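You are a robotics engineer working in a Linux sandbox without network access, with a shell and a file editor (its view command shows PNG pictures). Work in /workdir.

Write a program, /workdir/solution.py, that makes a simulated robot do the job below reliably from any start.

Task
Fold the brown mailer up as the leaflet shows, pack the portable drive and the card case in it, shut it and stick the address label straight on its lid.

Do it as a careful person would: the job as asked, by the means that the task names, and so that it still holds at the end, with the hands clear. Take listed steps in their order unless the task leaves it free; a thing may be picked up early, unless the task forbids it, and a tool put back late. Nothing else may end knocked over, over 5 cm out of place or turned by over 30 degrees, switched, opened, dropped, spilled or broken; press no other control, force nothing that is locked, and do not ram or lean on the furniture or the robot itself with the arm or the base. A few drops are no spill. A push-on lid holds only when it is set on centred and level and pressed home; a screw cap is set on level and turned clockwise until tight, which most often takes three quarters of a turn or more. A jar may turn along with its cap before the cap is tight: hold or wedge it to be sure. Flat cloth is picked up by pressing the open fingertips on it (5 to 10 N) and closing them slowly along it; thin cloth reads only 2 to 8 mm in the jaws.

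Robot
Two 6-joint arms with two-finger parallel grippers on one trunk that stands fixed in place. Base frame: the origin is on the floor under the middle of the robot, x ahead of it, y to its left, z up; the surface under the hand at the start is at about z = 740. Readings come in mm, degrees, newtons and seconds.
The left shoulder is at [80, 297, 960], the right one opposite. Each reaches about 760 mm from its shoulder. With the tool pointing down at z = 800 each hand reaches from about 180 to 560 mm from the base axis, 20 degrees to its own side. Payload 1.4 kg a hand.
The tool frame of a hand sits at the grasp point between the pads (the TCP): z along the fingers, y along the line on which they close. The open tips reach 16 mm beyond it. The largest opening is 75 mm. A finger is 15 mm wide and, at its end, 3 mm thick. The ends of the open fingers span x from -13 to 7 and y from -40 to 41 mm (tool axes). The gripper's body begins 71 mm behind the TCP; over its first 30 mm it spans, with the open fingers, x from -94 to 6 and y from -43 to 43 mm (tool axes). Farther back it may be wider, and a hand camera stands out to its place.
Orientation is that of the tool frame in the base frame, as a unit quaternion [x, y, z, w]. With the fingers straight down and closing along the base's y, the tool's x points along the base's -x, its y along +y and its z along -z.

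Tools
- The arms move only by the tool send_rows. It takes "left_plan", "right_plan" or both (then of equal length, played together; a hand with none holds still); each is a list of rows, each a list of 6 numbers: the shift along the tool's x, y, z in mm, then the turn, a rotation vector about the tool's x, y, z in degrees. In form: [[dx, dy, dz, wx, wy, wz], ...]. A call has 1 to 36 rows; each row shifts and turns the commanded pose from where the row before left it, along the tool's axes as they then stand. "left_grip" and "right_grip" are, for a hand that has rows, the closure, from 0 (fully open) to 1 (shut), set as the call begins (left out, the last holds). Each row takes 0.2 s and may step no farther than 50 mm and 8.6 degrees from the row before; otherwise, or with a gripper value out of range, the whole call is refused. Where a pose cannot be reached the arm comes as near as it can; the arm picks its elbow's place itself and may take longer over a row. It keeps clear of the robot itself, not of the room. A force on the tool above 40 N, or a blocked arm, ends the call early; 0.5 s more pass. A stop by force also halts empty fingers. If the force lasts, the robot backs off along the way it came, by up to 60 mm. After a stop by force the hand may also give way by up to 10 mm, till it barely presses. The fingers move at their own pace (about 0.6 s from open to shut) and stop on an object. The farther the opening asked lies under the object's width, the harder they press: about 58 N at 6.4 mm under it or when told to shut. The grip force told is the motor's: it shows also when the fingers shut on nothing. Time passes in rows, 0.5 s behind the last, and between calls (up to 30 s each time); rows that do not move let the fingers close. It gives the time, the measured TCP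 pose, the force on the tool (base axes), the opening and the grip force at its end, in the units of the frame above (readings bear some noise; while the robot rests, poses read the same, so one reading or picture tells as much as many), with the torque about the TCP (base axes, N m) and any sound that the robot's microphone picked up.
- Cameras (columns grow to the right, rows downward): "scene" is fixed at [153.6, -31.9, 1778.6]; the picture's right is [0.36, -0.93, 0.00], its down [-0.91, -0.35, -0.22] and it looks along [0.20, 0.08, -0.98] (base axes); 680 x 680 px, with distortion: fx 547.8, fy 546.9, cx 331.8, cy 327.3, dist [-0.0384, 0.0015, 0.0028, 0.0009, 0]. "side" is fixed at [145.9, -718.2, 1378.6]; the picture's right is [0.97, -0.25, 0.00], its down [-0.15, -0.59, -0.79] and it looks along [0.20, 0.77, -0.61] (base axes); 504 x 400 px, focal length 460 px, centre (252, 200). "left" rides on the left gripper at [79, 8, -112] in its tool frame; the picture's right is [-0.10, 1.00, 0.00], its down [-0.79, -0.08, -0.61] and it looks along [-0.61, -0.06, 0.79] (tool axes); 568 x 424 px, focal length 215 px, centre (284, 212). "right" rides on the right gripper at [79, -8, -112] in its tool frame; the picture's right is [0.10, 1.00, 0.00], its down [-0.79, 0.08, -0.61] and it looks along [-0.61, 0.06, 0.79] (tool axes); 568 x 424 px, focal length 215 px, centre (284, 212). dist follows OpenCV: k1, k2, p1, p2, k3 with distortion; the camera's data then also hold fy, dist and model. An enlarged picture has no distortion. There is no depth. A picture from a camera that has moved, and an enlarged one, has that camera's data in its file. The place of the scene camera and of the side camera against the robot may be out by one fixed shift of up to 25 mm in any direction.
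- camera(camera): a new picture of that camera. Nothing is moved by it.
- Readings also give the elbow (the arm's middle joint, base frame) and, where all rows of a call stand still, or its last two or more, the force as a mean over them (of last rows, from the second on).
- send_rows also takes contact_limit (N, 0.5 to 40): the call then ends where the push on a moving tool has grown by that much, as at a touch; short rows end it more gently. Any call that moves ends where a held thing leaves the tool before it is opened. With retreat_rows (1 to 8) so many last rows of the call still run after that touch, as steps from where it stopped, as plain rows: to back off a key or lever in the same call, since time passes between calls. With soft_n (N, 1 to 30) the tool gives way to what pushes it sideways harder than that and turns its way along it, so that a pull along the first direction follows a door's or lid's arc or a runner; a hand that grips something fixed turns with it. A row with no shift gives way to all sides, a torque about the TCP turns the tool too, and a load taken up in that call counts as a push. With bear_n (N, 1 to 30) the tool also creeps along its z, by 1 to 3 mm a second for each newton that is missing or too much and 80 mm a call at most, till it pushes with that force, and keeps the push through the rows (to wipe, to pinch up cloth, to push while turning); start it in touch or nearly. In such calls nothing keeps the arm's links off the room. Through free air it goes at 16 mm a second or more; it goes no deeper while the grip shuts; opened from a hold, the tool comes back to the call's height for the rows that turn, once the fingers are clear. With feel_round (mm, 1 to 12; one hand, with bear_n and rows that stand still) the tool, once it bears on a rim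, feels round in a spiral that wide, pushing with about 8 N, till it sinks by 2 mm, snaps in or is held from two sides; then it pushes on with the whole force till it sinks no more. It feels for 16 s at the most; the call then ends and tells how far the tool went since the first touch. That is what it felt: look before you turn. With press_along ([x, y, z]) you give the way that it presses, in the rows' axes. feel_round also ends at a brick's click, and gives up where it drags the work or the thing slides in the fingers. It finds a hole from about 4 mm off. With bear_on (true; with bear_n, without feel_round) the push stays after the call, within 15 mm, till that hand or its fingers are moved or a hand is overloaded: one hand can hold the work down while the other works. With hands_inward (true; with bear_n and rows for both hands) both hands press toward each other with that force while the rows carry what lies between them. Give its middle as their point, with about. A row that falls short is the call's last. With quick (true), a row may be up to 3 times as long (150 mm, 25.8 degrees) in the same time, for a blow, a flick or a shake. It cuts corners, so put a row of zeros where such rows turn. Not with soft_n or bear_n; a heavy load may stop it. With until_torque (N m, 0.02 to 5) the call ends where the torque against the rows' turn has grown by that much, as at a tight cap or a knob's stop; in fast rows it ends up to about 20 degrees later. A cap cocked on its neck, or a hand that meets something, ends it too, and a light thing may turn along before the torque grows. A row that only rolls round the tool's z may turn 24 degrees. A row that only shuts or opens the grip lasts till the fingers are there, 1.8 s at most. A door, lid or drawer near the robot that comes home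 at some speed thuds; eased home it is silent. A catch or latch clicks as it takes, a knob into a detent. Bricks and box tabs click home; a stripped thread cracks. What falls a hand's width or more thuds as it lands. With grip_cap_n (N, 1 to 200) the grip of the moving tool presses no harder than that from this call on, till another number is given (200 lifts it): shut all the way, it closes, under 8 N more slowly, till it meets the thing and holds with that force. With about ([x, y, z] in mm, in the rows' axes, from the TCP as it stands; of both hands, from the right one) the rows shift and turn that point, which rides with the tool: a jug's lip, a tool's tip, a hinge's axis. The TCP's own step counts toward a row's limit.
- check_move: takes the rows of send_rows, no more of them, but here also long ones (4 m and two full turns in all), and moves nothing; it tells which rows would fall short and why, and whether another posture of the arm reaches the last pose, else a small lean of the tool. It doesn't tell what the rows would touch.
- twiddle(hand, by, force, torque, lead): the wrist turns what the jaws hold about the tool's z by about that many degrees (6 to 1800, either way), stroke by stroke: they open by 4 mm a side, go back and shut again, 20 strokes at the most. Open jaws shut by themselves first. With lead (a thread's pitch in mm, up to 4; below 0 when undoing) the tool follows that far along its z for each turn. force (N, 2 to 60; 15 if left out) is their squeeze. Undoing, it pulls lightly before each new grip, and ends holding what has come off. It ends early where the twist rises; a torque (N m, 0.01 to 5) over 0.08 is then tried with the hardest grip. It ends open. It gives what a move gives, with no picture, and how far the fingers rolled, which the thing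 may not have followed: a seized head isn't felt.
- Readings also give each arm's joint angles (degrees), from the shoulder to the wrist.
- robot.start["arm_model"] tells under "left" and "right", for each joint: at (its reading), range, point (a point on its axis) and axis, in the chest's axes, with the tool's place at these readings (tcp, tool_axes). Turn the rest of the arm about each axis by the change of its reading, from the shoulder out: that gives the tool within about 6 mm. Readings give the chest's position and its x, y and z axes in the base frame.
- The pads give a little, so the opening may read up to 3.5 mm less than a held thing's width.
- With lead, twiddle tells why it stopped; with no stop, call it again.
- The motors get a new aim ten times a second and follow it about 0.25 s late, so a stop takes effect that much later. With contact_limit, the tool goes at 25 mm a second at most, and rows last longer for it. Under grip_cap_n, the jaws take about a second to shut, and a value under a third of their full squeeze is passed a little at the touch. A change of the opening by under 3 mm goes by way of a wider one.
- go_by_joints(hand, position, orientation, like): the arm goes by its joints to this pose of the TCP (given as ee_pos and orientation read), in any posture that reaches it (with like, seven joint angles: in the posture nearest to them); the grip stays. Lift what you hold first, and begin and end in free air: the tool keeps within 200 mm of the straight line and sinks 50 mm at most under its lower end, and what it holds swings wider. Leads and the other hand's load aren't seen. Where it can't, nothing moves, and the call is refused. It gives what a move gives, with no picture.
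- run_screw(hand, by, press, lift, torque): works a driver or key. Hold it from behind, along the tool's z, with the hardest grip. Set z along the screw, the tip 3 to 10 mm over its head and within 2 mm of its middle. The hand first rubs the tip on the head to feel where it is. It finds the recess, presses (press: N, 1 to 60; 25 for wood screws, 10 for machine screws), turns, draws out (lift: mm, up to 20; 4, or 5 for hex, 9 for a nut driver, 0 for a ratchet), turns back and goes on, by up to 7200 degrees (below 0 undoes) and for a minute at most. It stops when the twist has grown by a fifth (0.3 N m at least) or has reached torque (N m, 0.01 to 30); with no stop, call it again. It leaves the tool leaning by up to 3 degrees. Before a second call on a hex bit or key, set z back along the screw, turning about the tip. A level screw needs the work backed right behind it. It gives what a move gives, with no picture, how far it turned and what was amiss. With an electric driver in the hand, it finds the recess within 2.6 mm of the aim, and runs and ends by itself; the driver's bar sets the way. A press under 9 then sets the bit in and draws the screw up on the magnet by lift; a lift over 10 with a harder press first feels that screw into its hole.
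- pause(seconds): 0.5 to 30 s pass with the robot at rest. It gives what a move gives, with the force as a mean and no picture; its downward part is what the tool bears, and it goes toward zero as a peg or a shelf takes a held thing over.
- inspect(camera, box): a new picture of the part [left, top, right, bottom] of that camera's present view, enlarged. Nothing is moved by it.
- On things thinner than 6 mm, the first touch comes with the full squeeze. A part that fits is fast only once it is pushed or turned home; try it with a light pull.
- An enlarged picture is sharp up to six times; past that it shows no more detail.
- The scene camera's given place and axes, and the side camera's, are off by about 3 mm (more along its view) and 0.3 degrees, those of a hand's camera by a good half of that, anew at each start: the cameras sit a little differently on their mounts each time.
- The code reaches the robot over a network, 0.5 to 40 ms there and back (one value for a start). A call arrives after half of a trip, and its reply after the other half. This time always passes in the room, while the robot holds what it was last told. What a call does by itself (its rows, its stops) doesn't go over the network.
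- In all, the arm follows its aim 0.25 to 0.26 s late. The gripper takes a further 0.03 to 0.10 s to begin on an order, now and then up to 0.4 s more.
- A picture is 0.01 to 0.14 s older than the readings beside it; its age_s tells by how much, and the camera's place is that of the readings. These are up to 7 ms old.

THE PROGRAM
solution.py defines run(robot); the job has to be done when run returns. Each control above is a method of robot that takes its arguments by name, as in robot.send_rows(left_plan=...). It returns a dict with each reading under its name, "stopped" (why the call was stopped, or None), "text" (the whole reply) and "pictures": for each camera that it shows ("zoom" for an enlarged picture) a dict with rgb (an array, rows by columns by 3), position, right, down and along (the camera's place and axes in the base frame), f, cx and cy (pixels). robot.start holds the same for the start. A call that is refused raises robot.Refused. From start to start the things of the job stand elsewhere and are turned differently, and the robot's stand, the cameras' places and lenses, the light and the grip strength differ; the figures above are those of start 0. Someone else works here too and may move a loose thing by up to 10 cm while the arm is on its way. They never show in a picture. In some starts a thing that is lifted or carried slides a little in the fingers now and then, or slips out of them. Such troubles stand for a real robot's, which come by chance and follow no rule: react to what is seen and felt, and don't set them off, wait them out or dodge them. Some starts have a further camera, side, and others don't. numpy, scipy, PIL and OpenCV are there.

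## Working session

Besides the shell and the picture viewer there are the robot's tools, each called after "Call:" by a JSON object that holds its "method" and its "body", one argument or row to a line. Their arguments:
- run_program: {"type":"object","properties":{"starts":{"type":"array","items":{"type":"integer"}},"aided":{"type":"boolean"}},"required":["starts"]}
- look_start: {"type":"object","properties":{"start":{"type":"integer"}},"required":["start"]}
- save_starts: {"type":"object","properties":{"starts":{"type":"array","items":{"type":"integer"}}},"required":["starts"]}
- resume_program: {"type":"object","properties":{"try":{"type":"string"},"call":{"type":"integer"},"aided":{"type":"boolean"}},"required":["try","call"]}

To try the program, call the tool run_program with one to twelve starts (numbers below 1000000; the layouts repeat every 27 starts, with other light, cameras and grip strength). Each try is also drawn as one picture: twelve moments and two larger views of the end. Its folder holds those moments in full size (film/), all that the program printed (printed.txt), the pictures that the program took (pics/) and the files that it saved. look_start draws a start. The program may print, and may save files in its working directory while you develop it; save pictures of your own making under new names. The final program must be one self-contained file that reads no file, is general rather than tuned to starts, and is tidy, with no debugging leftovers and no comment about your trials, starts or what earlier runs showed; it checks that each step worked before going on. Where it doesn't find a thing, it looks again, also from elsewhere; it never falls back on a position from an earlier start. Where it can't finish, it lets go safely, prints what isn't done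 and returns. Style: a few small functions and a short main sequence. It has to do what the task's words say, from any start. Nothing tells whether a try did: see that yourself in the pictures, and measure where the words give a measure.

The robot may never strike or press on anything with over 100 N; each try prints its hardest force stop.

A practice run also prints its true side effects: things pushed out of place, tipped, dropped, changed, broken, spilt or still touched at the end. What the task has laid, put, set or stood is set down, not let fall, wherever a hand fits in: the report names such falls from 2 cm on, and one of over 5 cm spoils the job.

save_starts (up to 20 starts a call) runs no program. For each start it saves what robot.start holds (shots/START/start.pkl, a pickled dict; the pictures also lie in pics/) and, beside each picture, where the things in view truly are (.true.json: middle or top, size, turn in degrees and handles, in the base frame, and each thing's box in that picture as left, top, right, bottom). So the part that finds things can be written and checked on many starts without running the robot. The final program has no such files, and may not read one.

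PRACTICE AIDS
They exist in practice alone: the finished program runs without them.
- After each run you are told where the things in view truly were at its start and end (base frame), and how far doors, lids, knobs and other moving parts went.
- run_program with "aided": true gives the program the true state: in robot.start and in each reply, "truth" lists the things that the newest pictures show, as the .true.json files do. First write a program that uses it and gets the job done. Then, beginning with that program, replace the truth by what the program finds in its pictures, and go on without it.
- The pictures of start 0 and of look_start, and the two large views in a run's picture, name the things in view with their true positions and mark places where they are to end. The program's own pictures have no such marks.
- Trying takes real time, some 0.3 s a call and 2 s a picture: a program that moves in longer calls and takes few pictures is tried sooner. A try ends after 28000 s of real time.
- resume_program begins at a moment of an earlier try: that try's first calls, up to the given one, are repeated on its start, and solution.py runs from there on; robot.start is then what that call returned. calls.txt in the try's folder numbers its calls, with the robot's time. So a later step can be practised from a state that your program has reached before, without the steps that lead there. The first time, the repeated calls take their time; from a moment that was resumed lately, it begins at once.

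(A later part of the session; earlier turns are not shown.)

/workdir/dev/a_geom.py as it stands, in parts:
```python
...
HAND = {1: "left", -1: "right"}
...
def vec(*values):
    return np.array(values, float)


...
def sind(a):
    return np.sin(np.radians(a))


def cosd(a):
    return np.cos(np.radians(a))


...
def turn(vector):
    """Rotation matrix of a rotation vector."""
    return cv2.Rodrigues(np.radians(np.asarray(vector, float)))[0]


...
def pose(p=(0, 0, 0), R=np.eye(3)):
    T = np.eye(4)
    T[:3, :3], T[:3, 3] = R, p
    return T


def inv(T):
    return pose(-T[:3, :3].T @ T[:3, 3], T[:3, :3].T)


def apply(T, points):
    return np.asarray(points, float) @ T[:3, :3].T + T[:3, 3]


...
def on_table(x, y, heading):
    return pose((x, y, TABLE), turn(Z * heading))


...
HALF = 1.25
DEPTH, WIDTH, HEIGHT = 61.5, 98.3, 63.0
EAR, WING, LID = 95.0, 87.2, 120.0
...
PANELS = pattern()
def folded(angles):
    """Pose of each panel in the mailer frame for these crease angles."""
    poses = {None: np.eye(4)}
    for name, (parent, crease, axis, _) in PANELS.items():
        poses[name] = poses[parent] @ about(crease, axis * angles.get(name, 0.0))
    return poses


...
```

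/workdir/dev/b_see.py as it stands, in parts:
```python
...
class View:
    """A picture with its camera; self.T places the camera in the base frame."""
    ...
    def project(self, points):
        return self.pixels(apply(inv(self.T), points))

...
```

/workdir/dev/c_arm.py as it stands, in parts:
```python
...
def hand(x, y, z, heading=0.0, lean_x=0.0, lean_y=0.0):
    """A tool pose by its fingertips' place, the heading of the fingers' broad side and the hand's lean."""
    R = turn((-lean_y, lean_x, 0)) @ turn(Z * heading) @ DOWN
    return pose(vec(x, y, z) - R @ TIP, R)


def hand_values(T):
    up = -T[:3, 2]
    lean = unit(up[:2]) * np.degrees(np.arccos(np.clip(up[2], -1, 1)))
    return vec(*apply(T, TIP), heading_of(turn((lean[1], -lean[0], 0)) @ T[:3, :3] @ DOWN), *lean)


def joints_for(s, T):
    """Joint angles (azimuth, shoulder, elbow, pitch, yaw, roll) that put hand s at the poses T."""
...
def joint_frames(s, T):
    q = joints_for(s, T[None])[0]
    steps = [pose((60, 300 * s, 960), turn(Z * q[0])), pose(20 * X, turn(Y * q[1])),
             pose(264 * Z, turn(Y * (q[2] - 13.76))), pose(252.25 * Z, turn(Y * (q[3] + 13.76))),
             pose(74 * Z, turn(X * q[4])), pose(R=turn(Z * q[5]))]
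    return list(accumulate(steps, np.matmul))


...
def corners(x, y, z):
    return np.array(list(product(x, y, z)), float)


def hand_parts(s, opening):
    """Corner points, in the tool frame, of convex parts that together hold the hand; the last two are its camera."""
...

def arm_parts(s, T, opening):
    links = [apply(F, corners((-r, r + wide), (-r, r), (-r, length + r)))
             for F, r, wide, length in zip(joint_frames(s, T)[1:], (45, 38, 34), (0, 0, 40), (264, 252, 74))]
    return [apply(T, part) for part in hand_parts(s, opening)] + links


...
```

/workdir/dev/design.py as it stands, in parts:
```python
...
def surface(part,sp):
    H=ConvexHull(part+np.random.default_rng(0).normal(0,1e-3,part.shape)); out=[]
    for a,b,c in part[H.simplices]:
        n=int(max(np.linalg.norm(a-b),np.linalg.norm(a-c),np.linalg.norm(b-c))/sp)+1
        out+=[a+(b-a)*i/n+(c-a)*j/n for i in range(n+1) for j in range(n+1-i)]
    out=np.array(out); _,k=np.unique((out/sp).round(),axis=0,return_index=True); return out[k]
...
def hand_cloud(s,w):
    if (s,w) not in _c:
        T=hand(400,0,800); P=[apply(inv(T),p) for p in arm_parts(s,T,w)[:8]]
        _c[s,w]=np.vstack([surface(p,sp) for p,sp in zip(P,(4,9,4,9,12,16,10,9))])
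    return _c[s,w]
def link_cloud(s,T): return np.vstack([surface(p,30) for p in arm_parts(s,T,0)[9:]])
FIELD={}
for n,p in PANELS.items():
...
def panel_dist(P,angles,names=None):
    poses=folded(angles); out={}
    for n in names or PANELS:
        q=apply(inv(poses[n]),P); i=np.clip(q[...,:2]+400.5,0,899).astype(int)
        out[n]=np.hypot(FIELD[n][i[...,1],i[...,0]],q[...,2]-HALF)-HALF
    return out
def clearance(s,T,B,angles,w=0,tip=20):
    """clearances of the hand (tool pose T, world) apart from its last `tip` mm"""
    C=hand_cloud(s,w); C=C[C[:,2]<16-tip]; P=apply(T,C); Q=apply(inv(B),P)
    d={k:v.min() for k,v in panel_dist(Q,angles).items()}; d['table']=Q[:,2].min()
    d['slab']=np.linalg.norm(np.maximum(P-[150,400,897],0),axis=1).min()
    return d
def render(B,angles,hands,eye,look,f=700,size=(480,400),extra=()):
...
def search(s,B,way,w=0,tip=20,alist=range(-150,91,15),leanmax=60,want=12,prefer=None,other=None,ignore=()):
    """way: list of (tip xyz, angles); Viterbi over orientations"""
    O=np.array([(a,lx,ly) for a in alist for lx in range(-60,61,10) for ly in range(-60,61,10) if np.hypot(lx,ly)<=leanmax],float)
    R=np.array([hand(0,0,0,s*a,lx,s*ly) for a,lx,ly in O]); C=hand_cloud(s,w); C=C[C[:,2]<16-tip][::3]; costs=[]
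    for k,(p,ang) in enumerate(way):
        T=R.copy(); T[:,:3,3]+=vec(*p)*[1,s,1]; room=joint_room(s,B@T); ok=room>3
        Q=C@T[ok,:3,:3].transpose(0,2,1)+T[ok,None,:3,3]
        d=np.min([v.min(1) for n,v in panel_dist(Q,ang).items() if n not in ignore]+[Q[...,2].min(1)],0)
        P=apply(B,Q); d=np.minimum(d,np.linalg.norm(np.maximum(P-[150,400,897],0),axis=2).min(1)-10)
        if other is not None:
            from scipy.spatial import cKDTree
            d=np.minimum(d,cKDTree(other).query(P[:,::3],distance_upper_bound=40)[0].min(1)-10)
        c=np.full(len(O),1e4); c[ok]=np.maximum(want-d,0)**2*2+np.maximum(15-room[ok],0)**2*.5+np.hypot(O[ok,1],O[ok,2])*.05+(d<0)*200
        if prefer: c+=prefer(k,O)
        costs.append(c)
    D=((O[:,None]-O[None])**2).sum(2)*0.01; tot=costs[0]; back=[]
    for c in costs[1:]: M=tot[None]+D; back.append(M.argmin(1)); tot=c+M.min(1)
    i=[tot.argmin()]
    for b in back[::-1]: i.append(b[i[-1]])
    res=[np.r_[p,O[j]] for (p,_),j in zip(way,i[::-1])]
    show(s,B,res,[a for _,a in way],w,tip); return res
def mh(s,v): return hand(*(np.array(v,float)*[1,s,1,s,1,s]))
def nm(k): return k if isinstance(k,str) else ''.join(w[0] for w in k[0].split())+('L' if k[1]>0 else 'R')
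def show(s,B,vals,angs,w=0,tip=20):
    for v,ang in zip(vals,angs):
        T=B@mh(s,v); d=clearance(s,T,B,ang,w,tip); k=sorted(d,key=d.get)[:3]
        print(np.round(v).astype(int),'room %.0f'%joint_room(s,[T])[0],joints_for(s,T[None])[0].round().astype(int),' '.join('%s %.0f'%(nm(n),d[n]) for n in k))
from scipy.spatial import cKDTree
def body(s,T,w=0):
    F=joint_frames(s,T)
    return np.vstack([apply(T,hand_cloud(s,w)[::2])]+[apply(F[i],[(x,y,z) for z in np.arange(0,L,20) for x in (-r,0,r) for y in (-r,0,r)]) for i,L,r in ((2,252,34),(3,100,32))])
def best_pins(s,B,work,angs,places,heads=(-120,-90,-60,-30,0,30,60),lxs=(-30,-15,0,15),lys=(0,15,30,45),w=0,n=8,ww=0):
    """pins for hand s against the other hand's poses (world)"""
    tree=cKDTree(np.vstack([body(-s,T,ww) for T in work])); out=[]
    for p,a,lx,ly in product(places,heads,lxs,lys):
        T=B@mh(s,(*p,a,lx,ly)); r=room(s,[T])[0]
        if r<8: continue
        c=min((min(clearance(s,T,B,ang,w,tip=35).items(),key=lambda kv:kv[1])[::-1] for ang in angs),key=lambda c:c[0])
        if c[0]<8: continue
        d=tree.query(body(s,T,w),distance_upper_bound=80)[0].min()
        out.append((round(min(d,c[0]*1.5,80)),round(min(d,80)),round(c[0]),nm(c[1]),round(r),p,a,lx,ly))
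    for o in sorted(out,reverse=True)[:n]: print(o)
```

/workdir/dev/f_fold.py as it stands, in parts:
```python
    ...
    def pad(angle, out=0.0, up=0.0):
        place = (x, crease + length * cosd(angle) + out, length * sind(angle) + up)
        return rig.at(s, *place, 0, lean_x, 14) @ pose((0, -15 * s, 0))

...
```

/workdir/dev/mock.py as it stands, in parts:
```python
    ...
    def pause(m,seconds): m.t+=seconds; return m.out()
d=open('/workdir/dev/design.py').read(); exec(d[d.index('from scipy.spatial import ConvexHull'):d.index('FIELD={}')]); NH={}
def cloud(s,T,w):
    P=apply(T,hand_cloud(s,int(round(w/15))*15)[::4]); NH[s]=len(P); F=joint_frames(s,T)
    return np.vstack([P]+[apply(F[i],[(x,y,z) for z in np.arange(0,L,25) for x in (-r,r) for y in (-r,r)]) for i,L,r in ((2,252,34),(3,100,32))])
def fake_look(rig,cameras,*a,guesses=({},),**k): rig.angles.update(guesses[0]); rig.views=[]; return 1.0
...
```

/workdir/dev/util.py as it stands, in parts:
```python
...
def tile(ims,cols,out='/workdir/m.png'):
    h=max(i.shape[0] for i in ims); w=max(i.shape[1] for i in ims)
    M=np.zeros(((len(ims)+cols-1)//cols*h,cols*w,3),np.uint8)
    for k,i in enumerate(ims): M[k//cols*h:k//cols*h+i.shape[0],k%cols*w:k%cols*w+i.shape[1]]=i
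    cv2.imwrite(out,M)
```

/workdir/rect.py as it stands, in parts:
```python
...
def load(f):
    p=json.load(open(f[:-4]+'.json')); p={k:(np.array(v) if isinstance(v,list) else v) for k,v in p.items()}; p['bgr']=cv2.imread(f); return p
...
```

Call:
{"method": "resume_program", "body": {
  "try": "042_start10",
  "call": 107,
  "aided": true
}}

```text
start 10: the program ran to its end; ended at 203 s after 75 calls; force stops 0; side effects: rp box right inner is still touched; picture: runs/044_start10/film.png
truly, at the start (base frame, mm): brown mailer middle [397.0, -44.0, 741.0], turned -90.0 degrees; portable drive middle [362.0, 283.0, 749.0], turned -15.0 degrees; brown mailer inside top [401.0, -44.0, 743.0], turned -90.0 degrees; card case middle [584.0, 210.0, 748.0], turned 147.0 degrees; address label middle [527.0, -394.0, 815.0], turned -88.0 degrees; brown mailer right front ear middle [304.0, -166.0, 741.0], turned to -0.0 degrees (shut 90.0, open 0.0); brown mailer front wall middle [304.0, -44.0, 741.0], turned to 0.0 degrees (shut 90.0, open 0.0); brown mailer right outer wall middle [396.0, -174.0, 741.0], turned to 0.0 degrees (shut 90.0, open 0.0); brown mailer right wall top middle [396.0, -209.0, 741.0], turned to 0.0 degrees (shut 90.0, open 0.0); brown mailer right inner wall middle [395.0, -243.0, 741.0], turned to 0.0 degrees (shut 90.0, open 0.0); brown mailer right back ear middle [488.0, -167.0, 741.0], turned to 0.0 degrees (shut 90.0, open 0.0); brown mailer back wall middle [490.0, -45.0, 741.0], turned to -0.0 degrees (shut 90.0, open 0.0); brown mailer left front ear middle [306.0, 79.0, 741.0], turned to -0.0 degrees (shut 90.0, open 0.0); brown mailer left outer wall middle [397.0, 86.0, 741.0], turned to 0.0 degrees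 (shut 90.0, open 0.0); brown mailer left wall top middle [397.0, 121.0, 741.0], turned to 0.0 degrees (shut 90.0, open 0.0); brown mailer right lid wing middle [581.0, -156.0, 741.0], turned to 0.0 degrees (shut 90.0, open 0.0)
truly, at the end (base frame, mm): brown mailer middle [410.0, -67.0, 742.0], turned -95.0 degrees; portable drive middle [362.0, 283.0, 749.0], turned -15.0 degrees; brown mailer inside top [414.0, -68.0, 743.0], turned -95.0 degrees; card case middle [584.0, 210.0, 748.0], turned 147.0 degrees; address label middle [527.0, -394.0, 815.0], turned -88.0 degrees; brown mailer right inner wall middle [392.0, -265.0, 741.0], turned to 0.7 degrees (shut 90.0, open 0.0); brown mailer right wall top middle [395.0, -231.0, 741.0], turned to -0.6 degrees (shut 90.0, open 0.0); brown mailer right outer wall middle [398.0, -197.0, 741.0], turned to -0.0 degrees (shut 90.0, open 0.0); brown mailer left lid wing middle [534.0, 21.0, 854.0], turned to 58.8 degrees (shut 90.0, open 0.0); brown mailer right front ear middle [325.0, -182.0, 769.0], turned to -1.0 degrees (shut 90.0, open 0.0); brown mailer right back ear middle [479.0, -196.0, 765.0], turned to -0.7 degrees (shut 90.0, open 0.0); brown mailer left back ear middle [477.0, 23.0, 782.0], turned to 88.4 degrees (shut 90.0, open 0.0); brown mailer left wall top middle [425.0, 97.0, 742.0], turned to 0.0 degrees (shut 90.0, open 0.0); brown mailer left outer wall middle [422.0, 62.0, 742.0], turned to 0.1 degrees (shut 90.0, open 0.0); brown mailer left front ear middle [371.0, 33.0, 780.0], turned to 88.2 degrees (shut 90.0, open 0.0); brown mailer left inner wall middle [428.0, 131.0, 742.0], turned to 0.0 degrees (shut 90.0, open 0.0)
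truly, parts that move: brown mailer right front ear turns from 90 (shut) to 0 (open) degrees: -0 at the start, -14.1 to 0.7 on the way, -1 at the end; brown mailer front wall turns from 90 (shut) to 0 (open) degrees: 0 at the start, 0 to 143.2 on the way, 67.5 at the end; brown mailer right outer wall turns from 90 (shut) to 0 (open) degrees: 0 at the start, -2.3 to 2 on the way, -0 at the end; brown mailer right wall top turns from 90 (shut) to 0 (open) degrees: 0 at the start, -0.7 to 0.6 on the way, -0.6 at the end; brown mailer right inner wall turns from 90 (shut) to 0 (open) degrees: 0 at the start, 0 to 1.2 on the way, 0.7 at the end; brown mailer right back ear turns from 90 (shut) to 0 (open) degrees: 0 at the start, -1.2 to 0 on the way, -0.7 at the end; brown mailer back wall turns from 90 (shut) to 0 (open) degrees: -0 at the start, -0 to 72.8 on the way, 51.1 at the end; brown mailer left front ear turns from 90 (shut) to 0 (open) degrees: -0 at the start, -14.1 to 172 on the way, 88.2 at the end
7.7 -58.6  -4.2] true 409 -58 742 -4 t0 front=79/80 back=72/? lid=6/? feL=6/33 wL=3/?
150 60 [-31 119  24  60 -12  28] F[-3  2  0]  box [407.7 -58.6  -4.2] true 409 -58 742 -4 t0 front=80/80 back=72/? lid=6/? feL=33/64 wL=3/?
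152 90 [-22  97  27  60   0  29] F[-2  1  2]  box [407.7 -58.6  -4.2] true 409 -58 742 -4 t0 front=80/79 back=72/? lid=6/? feL=64/94 wL=3/?
  TXT 153 the left forearm leant on something, up to 6 N
154 120 [-23  75  27  60   9  26] F[-1  3  2]  box [407.7 -58.6  -4.2] true 409 -58 743 -4 t1 front=79/76 back=72/? lid=6/? feL=94/117 wL=3/?
  TXT 155 the left forearm leant on something, up to 20 N
156 150 [-39  57  24  61  18  16] F[0 2 1]  box [407.7 -58.6  -4.2] true 412 -68 742 -6 t0 front=76/71 back=72/54 lid=6/? feL=117/146 wL=3/?
158 172 [-57  52  21  62  20  10] F[0 1 2]  box [407.7 -58.6  -4.2] true 412 -68 742 -6 t0 front=71/68 back=54/58 lid=6/? feL=146/172 wL=3/?
161 look[1, 'scene'] q0.73 box [411.2 -67.4  -5.7] true 412 -68 742 -6 t0 front=67/? back=58/? lid=6/? feL=90/88 wL=3/55
CK fe 161
164 before [ 84 137   5  -2   5  44] F[-6  0  1]  box [411.2 -67.4  -5.7] true 412 -68 742 -6 t0 front=67/? back=58/? lid=6/? feL=90/88 wL=3/55
166 0 [ 73 139  11   0   8  45] F[ 4 -1 -2]  box [411.2 -67.4  -5.7] true 412 -68 742 -6 t0 front=67/? back=58/? lid=6/? feL=88/88 beL=1/8 wL=55/55
168 30 [ 54 134  27   0   0  49] F[ 5  0 -2]  box [411.2 -67.4  -5.7] true 411 -68 746 -5 t2 front=67/? back=58/? lid=6/? feL=88/88 beL=8/19 wL=55/55
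170 60 [ 39 119  35  -5 -16  49] F[ 4  2 -1]  box [411.2 -67.4  -5.7] true 410 -67 746 -5 t2 front=67/? back=58/? lid=6/? feL=88/88 beL=19/50 wL=55/55
172 90 [ 31  97  39 -15 -29  41] F[1 2 0]  box [411.2 -67.4  -5.7] true 410 -67 744 -5 t2 front=67/? back=58/? lid=6/? feL=88/88 beL=50/86 wL=55/55
174 120 [ 38  76  38 -15 -36  30] F[-2  3  0]  box [411.2 -67.4  -5.7] true 410 -67 745 -5 t2 front=67/? back=58/67 lid=6/? feL=88/88 beL=86/128 wL=55/90
176 150 [ 51  61  30 -14 -43  20] F[-1  2  1]  box [411.2 -67.4  -5.7] true 410 -67 742 -5 t0 front=67/? back=67/56 lid=6/? feL=88/88 beL=128/153 wL=90/62
178 172 [ 62  56  21 -16 -44   9] F[-1  5  2]  box [411.2 -67.4  -5.7] true 410 -67 741 -5 t0 front=67/? back=56/51 lid=6/6 feL=88/115 beL=153/172 wL=62/59
181 look[1, 'scene'] q0.85 box [408.7 -67.8  -5.2] true 410 -67 742 -5 t0 front=68/? back=53/? lid=6/? feL=115/88 beL=89/88 wL=59/59
CK be 181
182 end  box [408.7 -67.8  -5.2] true 410 -67 742 -5 t0 front=68/? back=53/? lid=6/? feL=115/88 beL=89/88 wL=59/59
```

```bash
cd /workdir; head -16 runs/044_start10/printed.txt | cut -c1-150 | sed 's/box \[[^]]*\]//'
```

```text
118 before [-137  -75   12  -88  -20   33] F[-1  0  1]   true 406 -58 742 -4 t0 front=25/25 back=73/73 lid=6/6 wL=4/?
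120 25 [-117  -75   10  -90  -25   33] F[0 0 1]   true 406 -58 742 -4 t0 front=25/25 back=73/73 lid=6/? wL=4/?
122 45 [-104  -74   28  -91  -25   33] F[-4  0 -1]   true 406 -58 742 -4 t0 front=25/43 back=73/73 lid=6/? wL=4/?
124 60 [-89 -74  40 -91 -26  32] F[-5  3  1]   true 407 -58 742 -4 t0 front=43/60 back=73/73 lid=6/6 wL=4/?
126 75 [-75 -73  46 -90 -26  33] F[-4  2  0]   true 407 -58 742 -4 t0 front=60/74 back=73/73 lid=6/6 wL=4/?
128 90 [-62 -73  49 -90 -11  33] F[-6  3  1]   true 407 -58 742 -4 t1 front=74/90 back=73/73 lid=6/6 wL=4/?
130 110 [-45 -73  44 -91   7  33] F[-4  0 -1]   true 407 -58 742 -4 t0 front=90/112 back=73/73 lid=6/6 wL=4/?
132 130 [-31 -72  35 -91   7  33] F[-7  2  2]   true 408 -58 742 -4 t0 front=112/133 back=73/73 lid=6/6 wL=4/?
134 150 [-28 -72  30 -90   9  32] F[-6  3 12]   true 408 -58 741 -4 t0 front=133/139 back=73/73 lid=6/6 feL=-0/-4 wL=4/? feR=0/
136 170 [-37 -75  18 -88  13  33] F[-5  4 21]   true 408 -58 741 -4 t0 front=139/142 back=73/73 lid=6/6 feL=-4/-11 wL=4/? feR=-
138 178 [-43 -75  13 -88  15  34] F[-4  1 23]   true 408 -58 741 -4 t0 front=142/143 back=73/73 lid=6/6 feL=-11/-14 wL=4/? feR=
142 look[1, 'scene'] q0.80  true 409 -58 742 -4 t0 front=80/79 back=72/72 lid=6/6 feL=-14/-1 wL=3/? feR=-14/-1
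CK front 142
144 before [-81 135  15  60 -25  25] F[0 1 1]   true 409 -58 742 -4 t0 front=80/79 back=72/? lid=6/? feL=-14/-1 wL=3/? feR=-14/
146 0 [-69 139  16  60 -25  25] F[-2  0  1]   true 409 -58 742 -4 t0 front=79/79 back=72/? lid=6/? feL=-1/6 wL=3/?
148 30 [-46 134  21  60 -20  25] F[-3  0  0]   true 409 -58 742 -4 t0 front=79/80 back=72/? lid=6/? feL=6/33 wL=3/?
```

```bash
cd /workdir; python3 - <<'E'
s=open('dev/design.py').read()
s=s.replace("""    d['slab']=np""","""    L=apply(inv(B),link_cloud(s,T)); k,v=min(((k,v.min()) for k,v in panel_dist(L,angles).items()),key=lambda kv:kv[1]); d['arm:'+nm(k)]=v
    d['slab']=np""")
s=s.replace("def link_cloud(s,T): return np.vstack([surface(p,30) for p in arm_parts(s,T,0)[9:]])","""_L=[surface(corners((-r, r + wide), (-r, r), (-r, length + r)),14) for r,wide,length in ((38,0,252),(34,40,74))]
def link_cloud(s,T): return np.vstack([apply(F,c) for F,c in zip(joint_frames(s,T)[2:],_L)])""")
open('dev/design.py','w').write(s)
E
cat > t.py <<'E'
exec(open('dev/design.py').read())
B=on_table(409,-58,-4); ang={'back':72,'lid':6,'front':79,('wing',1):3}
show(1,B,[(-22,97,27,60,0,29),(-23,75,27,60,9,26),(-39,57,24,61,18,16)],[{**ang,('front ear',1):e} for e in (94,117,146)],tip=25)
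for v in [(-22,97,27,60,0,29),(-23,75,27,60,9,26)]:
    print([apply(inv(B),F[:3,3]).round() for F in joint_frames(1,B@mh(1,v))[2:5]])
print(apply(folded(ang)['wing',1],PANELS['wing',1][3]).round())
cv2.imwrite('m.png',np.hstack([render(B,ang,[(1,B@mh(1,(-23,75,27,60,9,26)),0)],vec(*e),(20,80,120),f=600) for e in ((0,700,300),(30,100,900))]+[cv2.resize(cv2.imread('runs/044_start10/r182_sidez.jpg'),(480,400))]))
E
python3 t.py
```

```text
[-22  97  27  60   0  29] room 39 [-21  42 106  23  28 -79] feL 8 oL 34 table 37
[-23  75  27  60   9  26] room 38 [-24  49  91  39  28 -80] feL 9 beL 22 wL 23
[-39  57  24  61  18  16] room 30 [-29  57  75  58  22 -84] feL 6 beL 9 wL 11
[array([-185.,  275.,  416.]), array([-11., 222., 241.]), array([  0., 219., 168.])]
[array([-166.,  258.,  392.]), array([ 24., 188., 243.]), array([ 25., 188., 169.])]
[[ 82.  87.  64.]
 [ 81.  95.  65.]
 [ 82. 104.  70.]
 [ 83. 114.  77.]
 [ 84. 123.  86.]
 [ 87. 131.  98.]
 [ 89. 141. 114.]
 [ 98. 141. 154.]
 [105.  87. 172.]]
```

View /workdir/m.png

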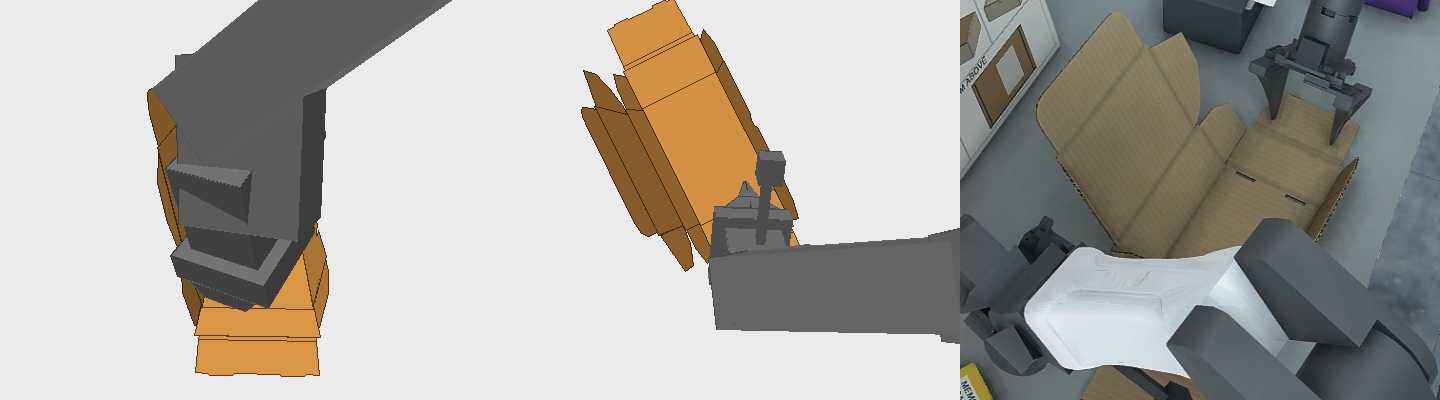

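```bash
cd /workdir; cat > t.py <<'E'
exec(open('dev/design.py').read())
ims=[]
for st,cam,s in ((0,'side',-1),(10,'side',1),(24,'scene',-1),(3,'side',-1),(7,'side',-1),(12,'side',1)):
    d=pickle.load(open(f'shots/{st}/start.pkl','rb'))
    if cam not in d['pictures']: continue
    v=View(d['pictures'][cam]); T=pose(d[HAND[s]+'_ee_pos'],Rotation.from_quat(d[HAND[s]+'_orientation']).as_matrix())
    k=4; im=cv2.resize(v.rgb[...,::-1].copy(),None,fx=k,fy=k,interpolation=cv2.INTER_CUBIC); im=np.clip(im*(130/im.mean()),0,255).astype(np.uint8)
    for p in arm_parts(s,T,75)[4:]: cv2.polylines(im,[cv2.convexHull(((v.project(p)+.5)*k).astype(np.int32))],True,(0,0,255),1)
    F=joint_frames(s,T)
    for f in F[3:5]: cv2.circle(im,tuple(((v.project(f[:3,3])+.5)*k).astype(int)),4,(0,255,0),-1)
    c=((v.project(F[4][:3,3])+.5)*k).astype(int); im=np.pad(im,((300,300),(300,300),(0,0)))
    ims.append(im[c[1]+50:c[1]+550,c[0]+50:c[0]+550]); print(st,v.T[:3,3],joints_for(s,T[None]).round())
tile(ims,3)
E
python3 t.py
```

```text
0 [ 145.9 -718.2 1378.6] [[36. 25. 80. 75.  0. 36.]]
10 [ 214.1  491.9 1656. ] [[33.  5. 92. 83. -0. 33.]]
24 [ 372.2 -841.7 1530.4] [[  6.   0. 110.  70.   0.   6.]]
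3 [   82.2 -1053.4  1530.7] [[13.  9. 91. 80. -0. 13.]]
7 [ 121.1 -762.6 1449. ] [[34. 21. 85. 74.  0. 34.]]
12 [ 612.1  390.1 1574.7] [[-44.  18.  80.  82.   0. -44.]]
```

View /workdir/m.png

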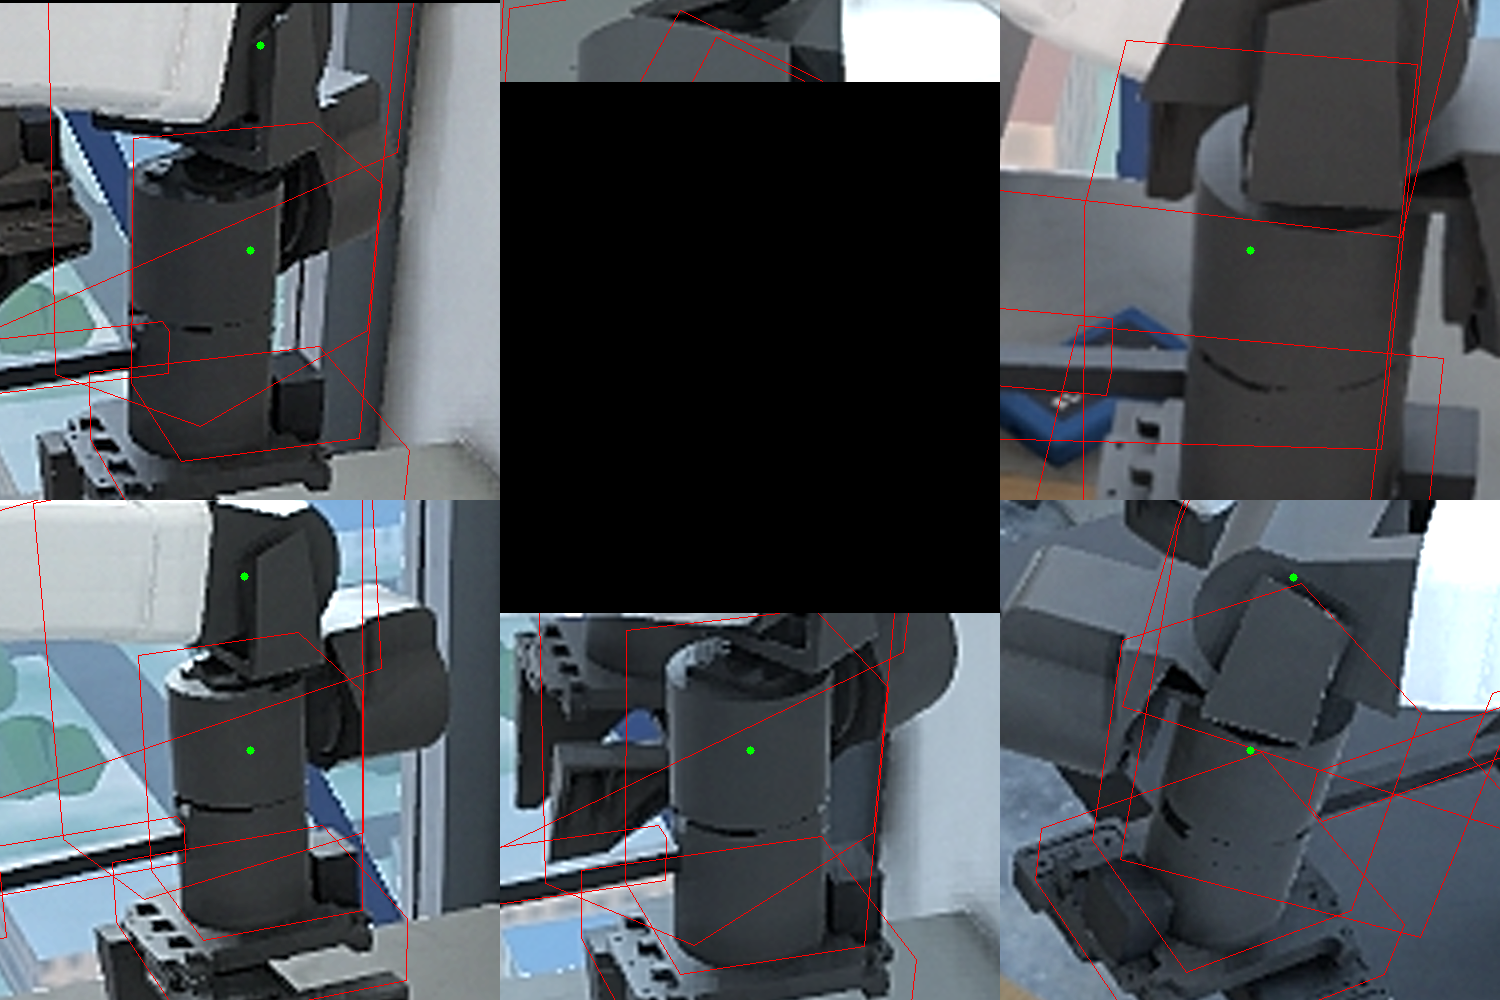

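```bash
cd /workdir; python3 - <<'E'
s=open('dev/c_arm.py').read()
a=s.index('def arm_parts'); b=s.index('CHEST =')
s=s[:a]+'''# The upper arm, the forearm, the wrist and its motor, each in the frame of its joint.
LINKS = [(1, corners((-45, 45), (-45, 45), (-45, 309))), (2, corners((-38, 38), (-38, 38), (-38, 285))),
         (3, corners((-32, 32), (-38, 38), (-32, 106))), (3, corners((-102, -25), (-31, 31), (25, 106)))]


def arm_parts(s, T, opening):
    frames = joint_frames(s, T)
    return [apply(T, part) for part in hand_parts(s, opening)] + [apply(frames[i], part) for i, part in LINKS]


'''+s[b:]
open('dev/c_arm.py','w').write(s)
s=open('dev/design.py').read()
a=s.index('_L=['); b=s.index('FIELD={}')
s=s[:a]+'''_L=[(i,surface(p,14)) for i,p in LINKS[1:]]
def link_cloud(s,T):
    F=joint_frames(s,T); return np.vstack([apply(F[i],c) for i,c in _L])
'''+s[b:]
a=s.index('def body'); b=s.index('def best_pins')
s=s[:a]+'''def body(s,T,w=0): return np.vstack([apply(T,hand_cloud(s,w)[::2]),link_cloud(s,T)[::2]])
'''+s[b:]
# search: include links
s=s.replace("        P=apply(B,Q); d=np.minimum(d,","        Lq=np.array([apply(inv(B),link_cloud(s,t)[::7]) for t in B@T[ok]]); d=np.minimum(d,np.min([v.min(1) for v in panel_dist(Lq,ang).values()],0)-6)\n        P=apply(B,Q); d=np.minimum(d,")
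open('dev/design.py','w').write(s)
s=open('dev/mock.py').read()
s=s.replace("    return np.vstack([P]+[apply(F[i],[(x,y,z) for z in np.arange(0,L,25) for x in (-r,r) for y in (-r,r)]) for i,L,r in ((2,252,34),(3,100,32))])","    return np.vstack([P,link_cloud(s,T)[::3]])")
open('dev/mock.py','w').write(s)
E
cat > t.py <<'E'
exec(open('dev/design.py').read())
B=on_table(409,-58,-4); ang={'back':72,'lid':6,'front':79,('wing',1):3}
show(1,B,[(-22,97,27,60,0,29),(-23,75,27,60,9,26),(-39,57,24,61,18,16)],[{**ang,('front ear',1):e} for e in (94,117,146)],tip=25)
s=1; B=on_table(390,-50,0)
base={'front':79,'back':72,'lid':6}
P={'front ear':((-18,60,-25,25),(0,60,-25,25),(30,55,-22,25),(60,40,-18,28),(90,25,-12,25),(120,15,-5,18),(145,10,0,10),(160,10,2,5)),
 'back ear':((-18,0,5,45),(0,0,5,45),(30,0,0,48),(60,-5,-16,48),(90,-15,-30,40),(120,-15,-36,30),(145,-15,-40,20),(160,-15,-42,12))}
for name,sg in (('front ear',-1),('back ear',1)):
    vals=[];angs=[]
    for e,*o in P[name]:
        angs.append({**base,(name,s):max(e,0),**({('front ear',1):82} if sg>0 else {})})
        vals.append(np.r_[apply(folded({**base,(name,s):e})[name,s],(sg*(DEPTH+16),EAR+44,HALF-5)),o])
    print(name); show(s,B,vals,angs,tip=20)
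E
python3 t.py
```

```text
[-22  97  27  60   0  29] room 39 [-21  42 106  23  28 -79] feL 8 arm:wL 17 oL 34
[-23  75  27  60   9  26] room 38 [-24  49  91  39  28 -80] arm:wL 1 feL 9 beL 22
[-39  57  24  61  18  16] room 30 [-29  57  75  58  22 -84] arm:wL 0 feL 6 beL 9
front ear
[-83 135  13  60 -25  25] room 17 [-28  23 158 -35  10 -91] feL 8 table 23 slab 28
[-69 139  16  60 -25  25] room 20 [-25  23 155 -32  11 -89] feL -1 table 26 oL 26
[-47 136  20  55 -22  25] room 28 [-23  24 147 -21  14 -82] feL 4 tL 29 oL 29
[-30 121  24  40 -18  28] room 39 [-23  27 136 -11  18 -67] feL 7 oL 33 tL 35
[-21 100  25  25 -12  25] room 53 [-26  31 122   4  17 -55] feL 5 wL 27 oL 37
[-25  77  25  15  -5  18] room 66 [-32  37 107  22  13 -48] feL 2 arm:flap 15 wL 20
[-36  62  23  10   0  10] room 51 [-36  43  94  37   8 -47] arm:lid -1 feL 1 lid 24
[-45  55  21  10   2   5] room 44 [-39  46  88  44   5 -49] feL 3 arm:flap 4 front 17
back ear
[ 84 135  11   0   5  45] room 43 [-10  64  70  42  45 -12] beL 5 table 18 wL 20
[ 71 139  15   0   5  45] room 43 [-10  60  76  39  45 -12] beL -0 oL 23 table 23
[ 50 136  22   0   0  48] room 41 [-11  52  93  23  47 -16] beL 3 wL 26 oL 28
[ 33 121  27  -5 -16  48] room 48 [-14  39 120 -12  40 -22] beL 8 wL 15 oL 32
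[ 25 100  30 -15 -30  40] room 42 [-25  32 133 -31  21 -19] beL 11 feL 15 wL 21
[ 28  77  29 -15 -36  30] room 45 [-33  31 130 -28   5 -20] feL 9 beL 9 wL 25
[ 39  62  26 -15 -40  20] room 52 [-40  34 123 -20  -9 -21] beL 9 feL 16 front 24
[ 48  55  23 -15 -42  12] room 59 [-43  37 116 -13 -18 -21] beL 9 front 13 feL 14
```

```bash
cd /workdir; cat > t.py <<'E'
exec(open('dev/design.py').read())
s=1
base={'front':79,'back':72,'lid':6}
def ear_pinch(ang,s,e,sw=0):
    return folded({**ang,('front ear',s):e})['front ear',s]@pose((-DEPTH-46,s*(EAR+42),HALF),turn(Z*sw*s)@np.array([[0,0,1],[-s,0,0],[0,-s,0.]]))
for B in (on_table(390,-50,0),on_table(390,60,0),on_table(390,-130,0)):
  E=(20,50,80,110,135,160)
  show(s,B,[hand_values(ear_pinch(base,s,e)) for e in E],[{**base,('back ear',1):82,('front ear',1):0} for e in E],tip=20); print()
B=on_table(390,-50,0)
vals=[];angs=[]
for e,*o in ((-18,0,5,45),(0,0,5,45),(30,0,0,48),(60,-5,-16,48),(90,-15,-30,40),(120,-15,-34,30),(145,-15,-38,20),(160,-15,-40,12)):
    angs.append({**base,('back ear',s):max(e,0)}); vals.append(np.r_[apply(folded({**base,('back ear',s):e})['back ear',s],(DEPTH+14,EAR+44,HALF-5)),o])
show(s,B,vals,angs,tip=20)
vals=[];Q=(25,60,90,110,130,150)
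for q in Q:
    lean=np.clip(q-100,-25,8); vals.append((*(vec(-DEPTH-62*cosd(q),-75,62*sind(q)+HALF)+13*vec(cosd(max(lean+98,q)),0,-sind(max(lean+98,q)))-3.5*vec(sind(q),0,cosd(q))),-90,lean,33))
for B in (on_table(390,-50,0),on_table(390,60,0),on_table(390,-130,0)): show(s,B,vals,[{**base,'front':0} for q in Q],tip=20)
E
python3 t.py
```

```text
[-53 134  33  70 -11   0] room 14 [ -34   22  126   23   -6 -104] feL 4 front 35 oL 49
[-36 122  37  40 -11   0] room 44 [-34  28 114  29  -6 -74] feL 20 front 35 wL 45
[-27 102  39  10 -11   0] room 54 [-38  35 102  34  -7 -47] beL 25 arm:flap 31 feL 33
[-28  81  38 -20 -11   0] room 49 [-43  40  94  39  -7 -22] front 29 feL 35 beL 35
[-38  65  36 -45 -11   0] room 48 [-48  42  91  40  -8  -2] front 17 feL 34 lid 50
[-53  56  33 -70 -11   0] room 49 [-53  42  92  39  -9  18] front 1 feL 35 floor 51

[-53 134  33  70 -11   0] room 34 [-14  14 138  17  -3 -84] feL 4 front 35 oL 49
[-36 122  37  40 -11   0] room 48 [-17  20 127  22  -3 -57] feL 20 front 35 wL 45
[-27 102  39  10 -11   0] room 56 [-23  25 119  26  -4 -32] arm:flap 25 beL 25 feL 33
[-28  81  38 -20 -11   0] room 59 [-30  28 114  29  -5  -9] front 29 arm:flap 30 feL 35
[-38  65  36 -45 -11   0] room 59 [-36  28 114  29  -6  10] front 17 feL 34 lid 50
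[-53  56  33 -70 -11   0] room 57 [-41  27 118  27  -7  29] front 1 feL 35 floor 51

[-53 134  33  70 -11   0] room 4 [ -45   31  112   29   -8 -114] feL 4 front 35 oL 49
[-36 122  37  40 -11   0] room 35 [-44  38  98  36  -8 -83] feL 20 front 35 wL 45
[-27 102  39  10 -11   0] room 44 [-46  45  83  44  -8 -55] beL 25 feL 33 front 35
[-28  81  38 -20 -11   0] room 38 [-50  52  70  50  -8 -29] front 29 feL 35 beL 35
[-38  65  36 -45 -11   0] room 35 [-54  56  64  53  -9  -8] front 17 feL 34 lid 50
[-53  56  33 -70 -11   0] room 35 [-58  57  65  53  -9  12] front 1 feL 35 floor 51

[ 83 135   9   0   5  45] room 43 [-11  64  70  41  45 -12] beL 4 table 17 wL 21
[ 71 139  13   0   5  45] room 43 [-10  61  76  39  45 -12] beL -0 table 21 oL 21
[ 49 136  20   0   0  48] room 41 [-11  52  94  23  47 -16] beL 3 oL 26 wL 26
[ 32 121  26  -5 -16  48] room 48 [-14  39 120 -13  40 -22] beL 8 wL 15 oL 30
[ 24 100  28 -15 -30  40] room 42 [-25  32 133 -31  21 -19] beL 11 wL 21 oL 33
[ 27  77  27 -15 -34  30] room 46 [-33  31 129 -25   6 -20] beL 8 wL 21 feL 27
[ 38  62  24 -15 -38  20] room 54 [-39  34 121 -18  -8 -21] beL 8 feL 15 wL 21
[ 47  55  21 -15 -40  12] room 61 [-42  37 114 -10 -17 -22] beL 9 feL 10 front 13
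[-115  -75   12  -90  -25   33] room 59 [-70  39 116 -15 -11  24] slab 8 front 22 table 24
[-92 -75  41 -90 -25  33] room 62 [-66  35 113  -9  -9  27] slab 42 front 50 table 53
[-65 -75  50 -90 -10  33] room 75 [-57  38 100   8   9  30] front 61 floor 62 table 64
[-48 -75  48 -90   8  33] room 57 [-50  49  79  31  27  35] arm:flap 50 floor 60 front 62
[-33 -75  41 -90   8  33] room 56 [-48  52  75  32  27  37] arm:flap 32 floor 52 table 55
[-21 -75  29 -90   8  33] room 55 [-47  55  72  33  28  38] arm:flap 17 floor 40 table 43
[-115  -75   12  -90  -25   33] room 32 [-62  26 143 -30  -6  30] slab 8 front 22 table 24
[-92 -75  41 -90 -25  33] room 36 [-58  21 139 -22  -3  33] slab 42 front 50 table 53
[-65 -75  50 -90 -10  33] room 50 [-47  23 125   0  14  39] front 61 floor 62 table 64
[-48 -75  48 -90   8  33] room 58 [-39  35 104  25  30  46] arm:flap 38 floor 60 front 62
[-33 -75  41 -90   8  33] room 57 [-38  38 100  27  31  48] arm:flap 20 floor 52 table 55
[-21 -75  29 -90   8  33] room 57 [-37  41  97  27  31  49] arm:flap 5 floor 40 table 43
[-115  -75   12  -90  -25   33] room 67 [-73  50  92  -3 -13  22] slab 8 front 22 table 24
[-92 -75  41 -90 -25  33] room 70 [-70  48  89   3 -11  24] slab 42 front 50 table 53
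[-65 -75  50 -90 -10  33] room 59 [-62  52  75  19   6  26] front 61 floor 62 table 64
[-48 -75  48 -90   8  33] room 31 [-55  65  47  43  25  29] arm:flap 59 floor 60 front 62
[-33 -75  41 -90   8  33] room 24 [-54  70  40  47  25  31] arm:flap 40 floor 52 table 55
[-21 -75  29 -90   8  33] room 17 [-53  75  33  49  26  32] arm:flap 24 floor 40 table 43
```

```bash
cd /workdir; cat > t.py <<'E'
exec(open('dev/design.py').read())
s=1
base={'front':79,'back':72,'lid':6,('front ear',1):88,('back ear',1):88}
def roll_pose(outer,th,w,ly,lx=-25,u=0,rho=48):
    ang={**base,('outer',1):outer,('top',1):th/2,('inner',1):th/2}
    p=apply(folded(ang)['inner',1],(u,168+rho,HALF-2.5))
    return hand(*p,0,lx,ly)@pose((0,w/2+1.25,0)),ang,w
W=[roll_pose(*a) for a in ((22,0,0,62),(45,0,0,52),(70,0,0,35),(92,0,0,20),(94,0,70,15),(94,30,70,15),(94,60,70,15),(92,90,62,12),(90,120,52,8),(90,150,34,3),(90,180,10,0))]
for B in (on_table(390,-50,0),on_table(390,60,0),on_table(390,-130,0)):
  for T,ang,w in W: show(s,B,[hand_values(T)],[ang],w=w,tip=25)
  print()
B=on_table(390,-50,0)
best_pins(-1,B,[B@T for T,_,_ in W],[W[i][1] for i in (0,6,7)],[(u,v,3) for u in (0,) for v in (20,45)],ww=60,n=8)
E
python3 t.py
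```

```text
[  0 209  42   0 -25  62] room 27 [  4  38 136 -30  61 -17] iL 8 table 31 tL 68
[  0 184  82   0 -25  52] room 37 [ -4  22 138 -18  48 -21] iL 7 tL 68 oL 75
[  0 142 110   0 -25  35] room 44 [-19  12 131   0  23 -27] iL 7 tL 67 oL 74
[  0  98 119   0 -25  20] room 58 [-33  15 117  16   3 -34] iL 8 flap 61 tL 65
[  2 128 110   0 -25  15] room 57 [-30  15 118  18   0 -31] iL 7 flap 58 lid 65
[  2 102 103   0 -25  15] room 59 [-34  18 116  17  -1 -34] iL 14 flap 53 wL 56
[  2  83  84   0 -25  15] room 61 [-36  22 114  14  -3 -36] iL 20 tL 40 oL 41
[  1  75  63   0 -25  12] room 63 [-39  27 112  14  -6 -37] tL 17 oL 17 iL 19
[  1  77  42   0 -25   8] room 64 [-40  31 111  14 -10 -38] oL 6 tL 6 feL 8
[  0  84  25   0 -25   3] room 66 [-41  34 109  15 -14 -39] oL 3 tL 3 feL 4
[  0  95  16   0 -25   0] room 66 [-41  35 109  16 -16 -38] tL -0 iL 0 oL 1

[  0 209  42   0 -25  62] room 21 [ 23  43 117  23  67  26] iL 8 table 31 tL 68
[  0 184  82   0 -25  52] room 31 [ 17  26 127  13  57   9] iL 7 tL 68 oL 75
[  0 142 110   0 -25  35] room 43 [  2  10 132  11  35  -7] iL 7 tL 67 oL 74
[  0  98 119   0 -25  20] room 48 [-15   7 127  16  12 -18] iL 8 flap 61 tL 65
[  2 128 110   0 -25  15] room 47 [-12   7 128  18   9 -14] iL 7 flap 58 lid 65
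[  2 102 103   0 -25  15] room 48 [-17   9 127  15   7 -19] iL 14 flap 53 wL 56
[  2  83  84   0 -25  15] room 47 [-20  13 128  11   5 -22] iL 20 tL 40 oL 41
[  1  75  63   0 -25  12] room 47 [-23  17 128   8   1 -24] tL 17 oL 17 iL 19
[  1  77  42   0 -25   8] room 47 [-25  20 128   6  -3 -24] oL 6 tL 6 feL 8
[  0  84  25   0 -25   3] room 48 [-27  24 127   5  -8 -25] oL 3 tL 3 feL 4
[  0  95  16   0 -25   0] room 48 [-26  25 127   5 -11 -24] tL -0 iL -0 oL 1

[  0 209  42   0 -25  62] room 36 [-10  41 139 -51  51 -36] iL 8 table 31 tL 68
[  0 184  82   0 -25  52] room 38 [-18  25 137 -29  38 -35] iL 7 tL 68 oL 75
[  0 142 110   0 -25  35] room 51 [-31  18 124  -2  16 -37] iL 7 tL 67 oL 74
[  0  98 119   0 -25  20] room 68 [-42  25 104  20  -2 -42] iL 8 flap 61 tL 65
[  2 128 110   0 -25  15] room 66 [-41  24 105  22  -5 -39] iL 7 flap 58 lid 65
[  2 102 103   0 -25  15] room 66 [-43  28 101  22  -6 -42] iL 14 flap 53 wL 56
[  2  83  84   0 -25  15] room 68 [-45  32  99  20  -7 -44] iL 20 tL 40 oL 41
[  1  75  63   0 -25  12] room 67 [-47  37  95  21 -10 -45] tL 17 oL 17 iL 19
[  1  77  42   0 -25   8] room 65 [-48  41  93  23 -13 -45] oL 6 tL 6 feL 8
[  0  84  25   0 -25   3] room 62 [-49  45  90  26 -17 -46] oL 3 tL 3 feL 4
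[  0  95  16   0 -25   0] room 61 [-49  46  90  27 -19 -46] tL -0 iL 0 oL 1

(28, 72, 19, 'feR', 24, (0, 45, 3), 0, -30, 30)
(26, 48, 17, 'feR', 24, (0, 20, 3), 0, -30, 30)
(24, 24, 23, 'feR', 24, (0, 45, 3), 0, -30, 15)
(23, 24, 16, 'arm:lid', 27, (0, 45, 3), -120, 0, 30)
(21, 21, 16, 'front', 30, (0, 45, 3), 60, -15, 0)
(18, 27, 12, 'front', 28, (0, 20, 3), -120, 0, 45)
(17, 80, 11, 'floor', 26, (0, 45, 3), 0, -30, 45)
(17, 72, 11, 'floor', 26, (0, 20, 3), 0, -30, 45)
```

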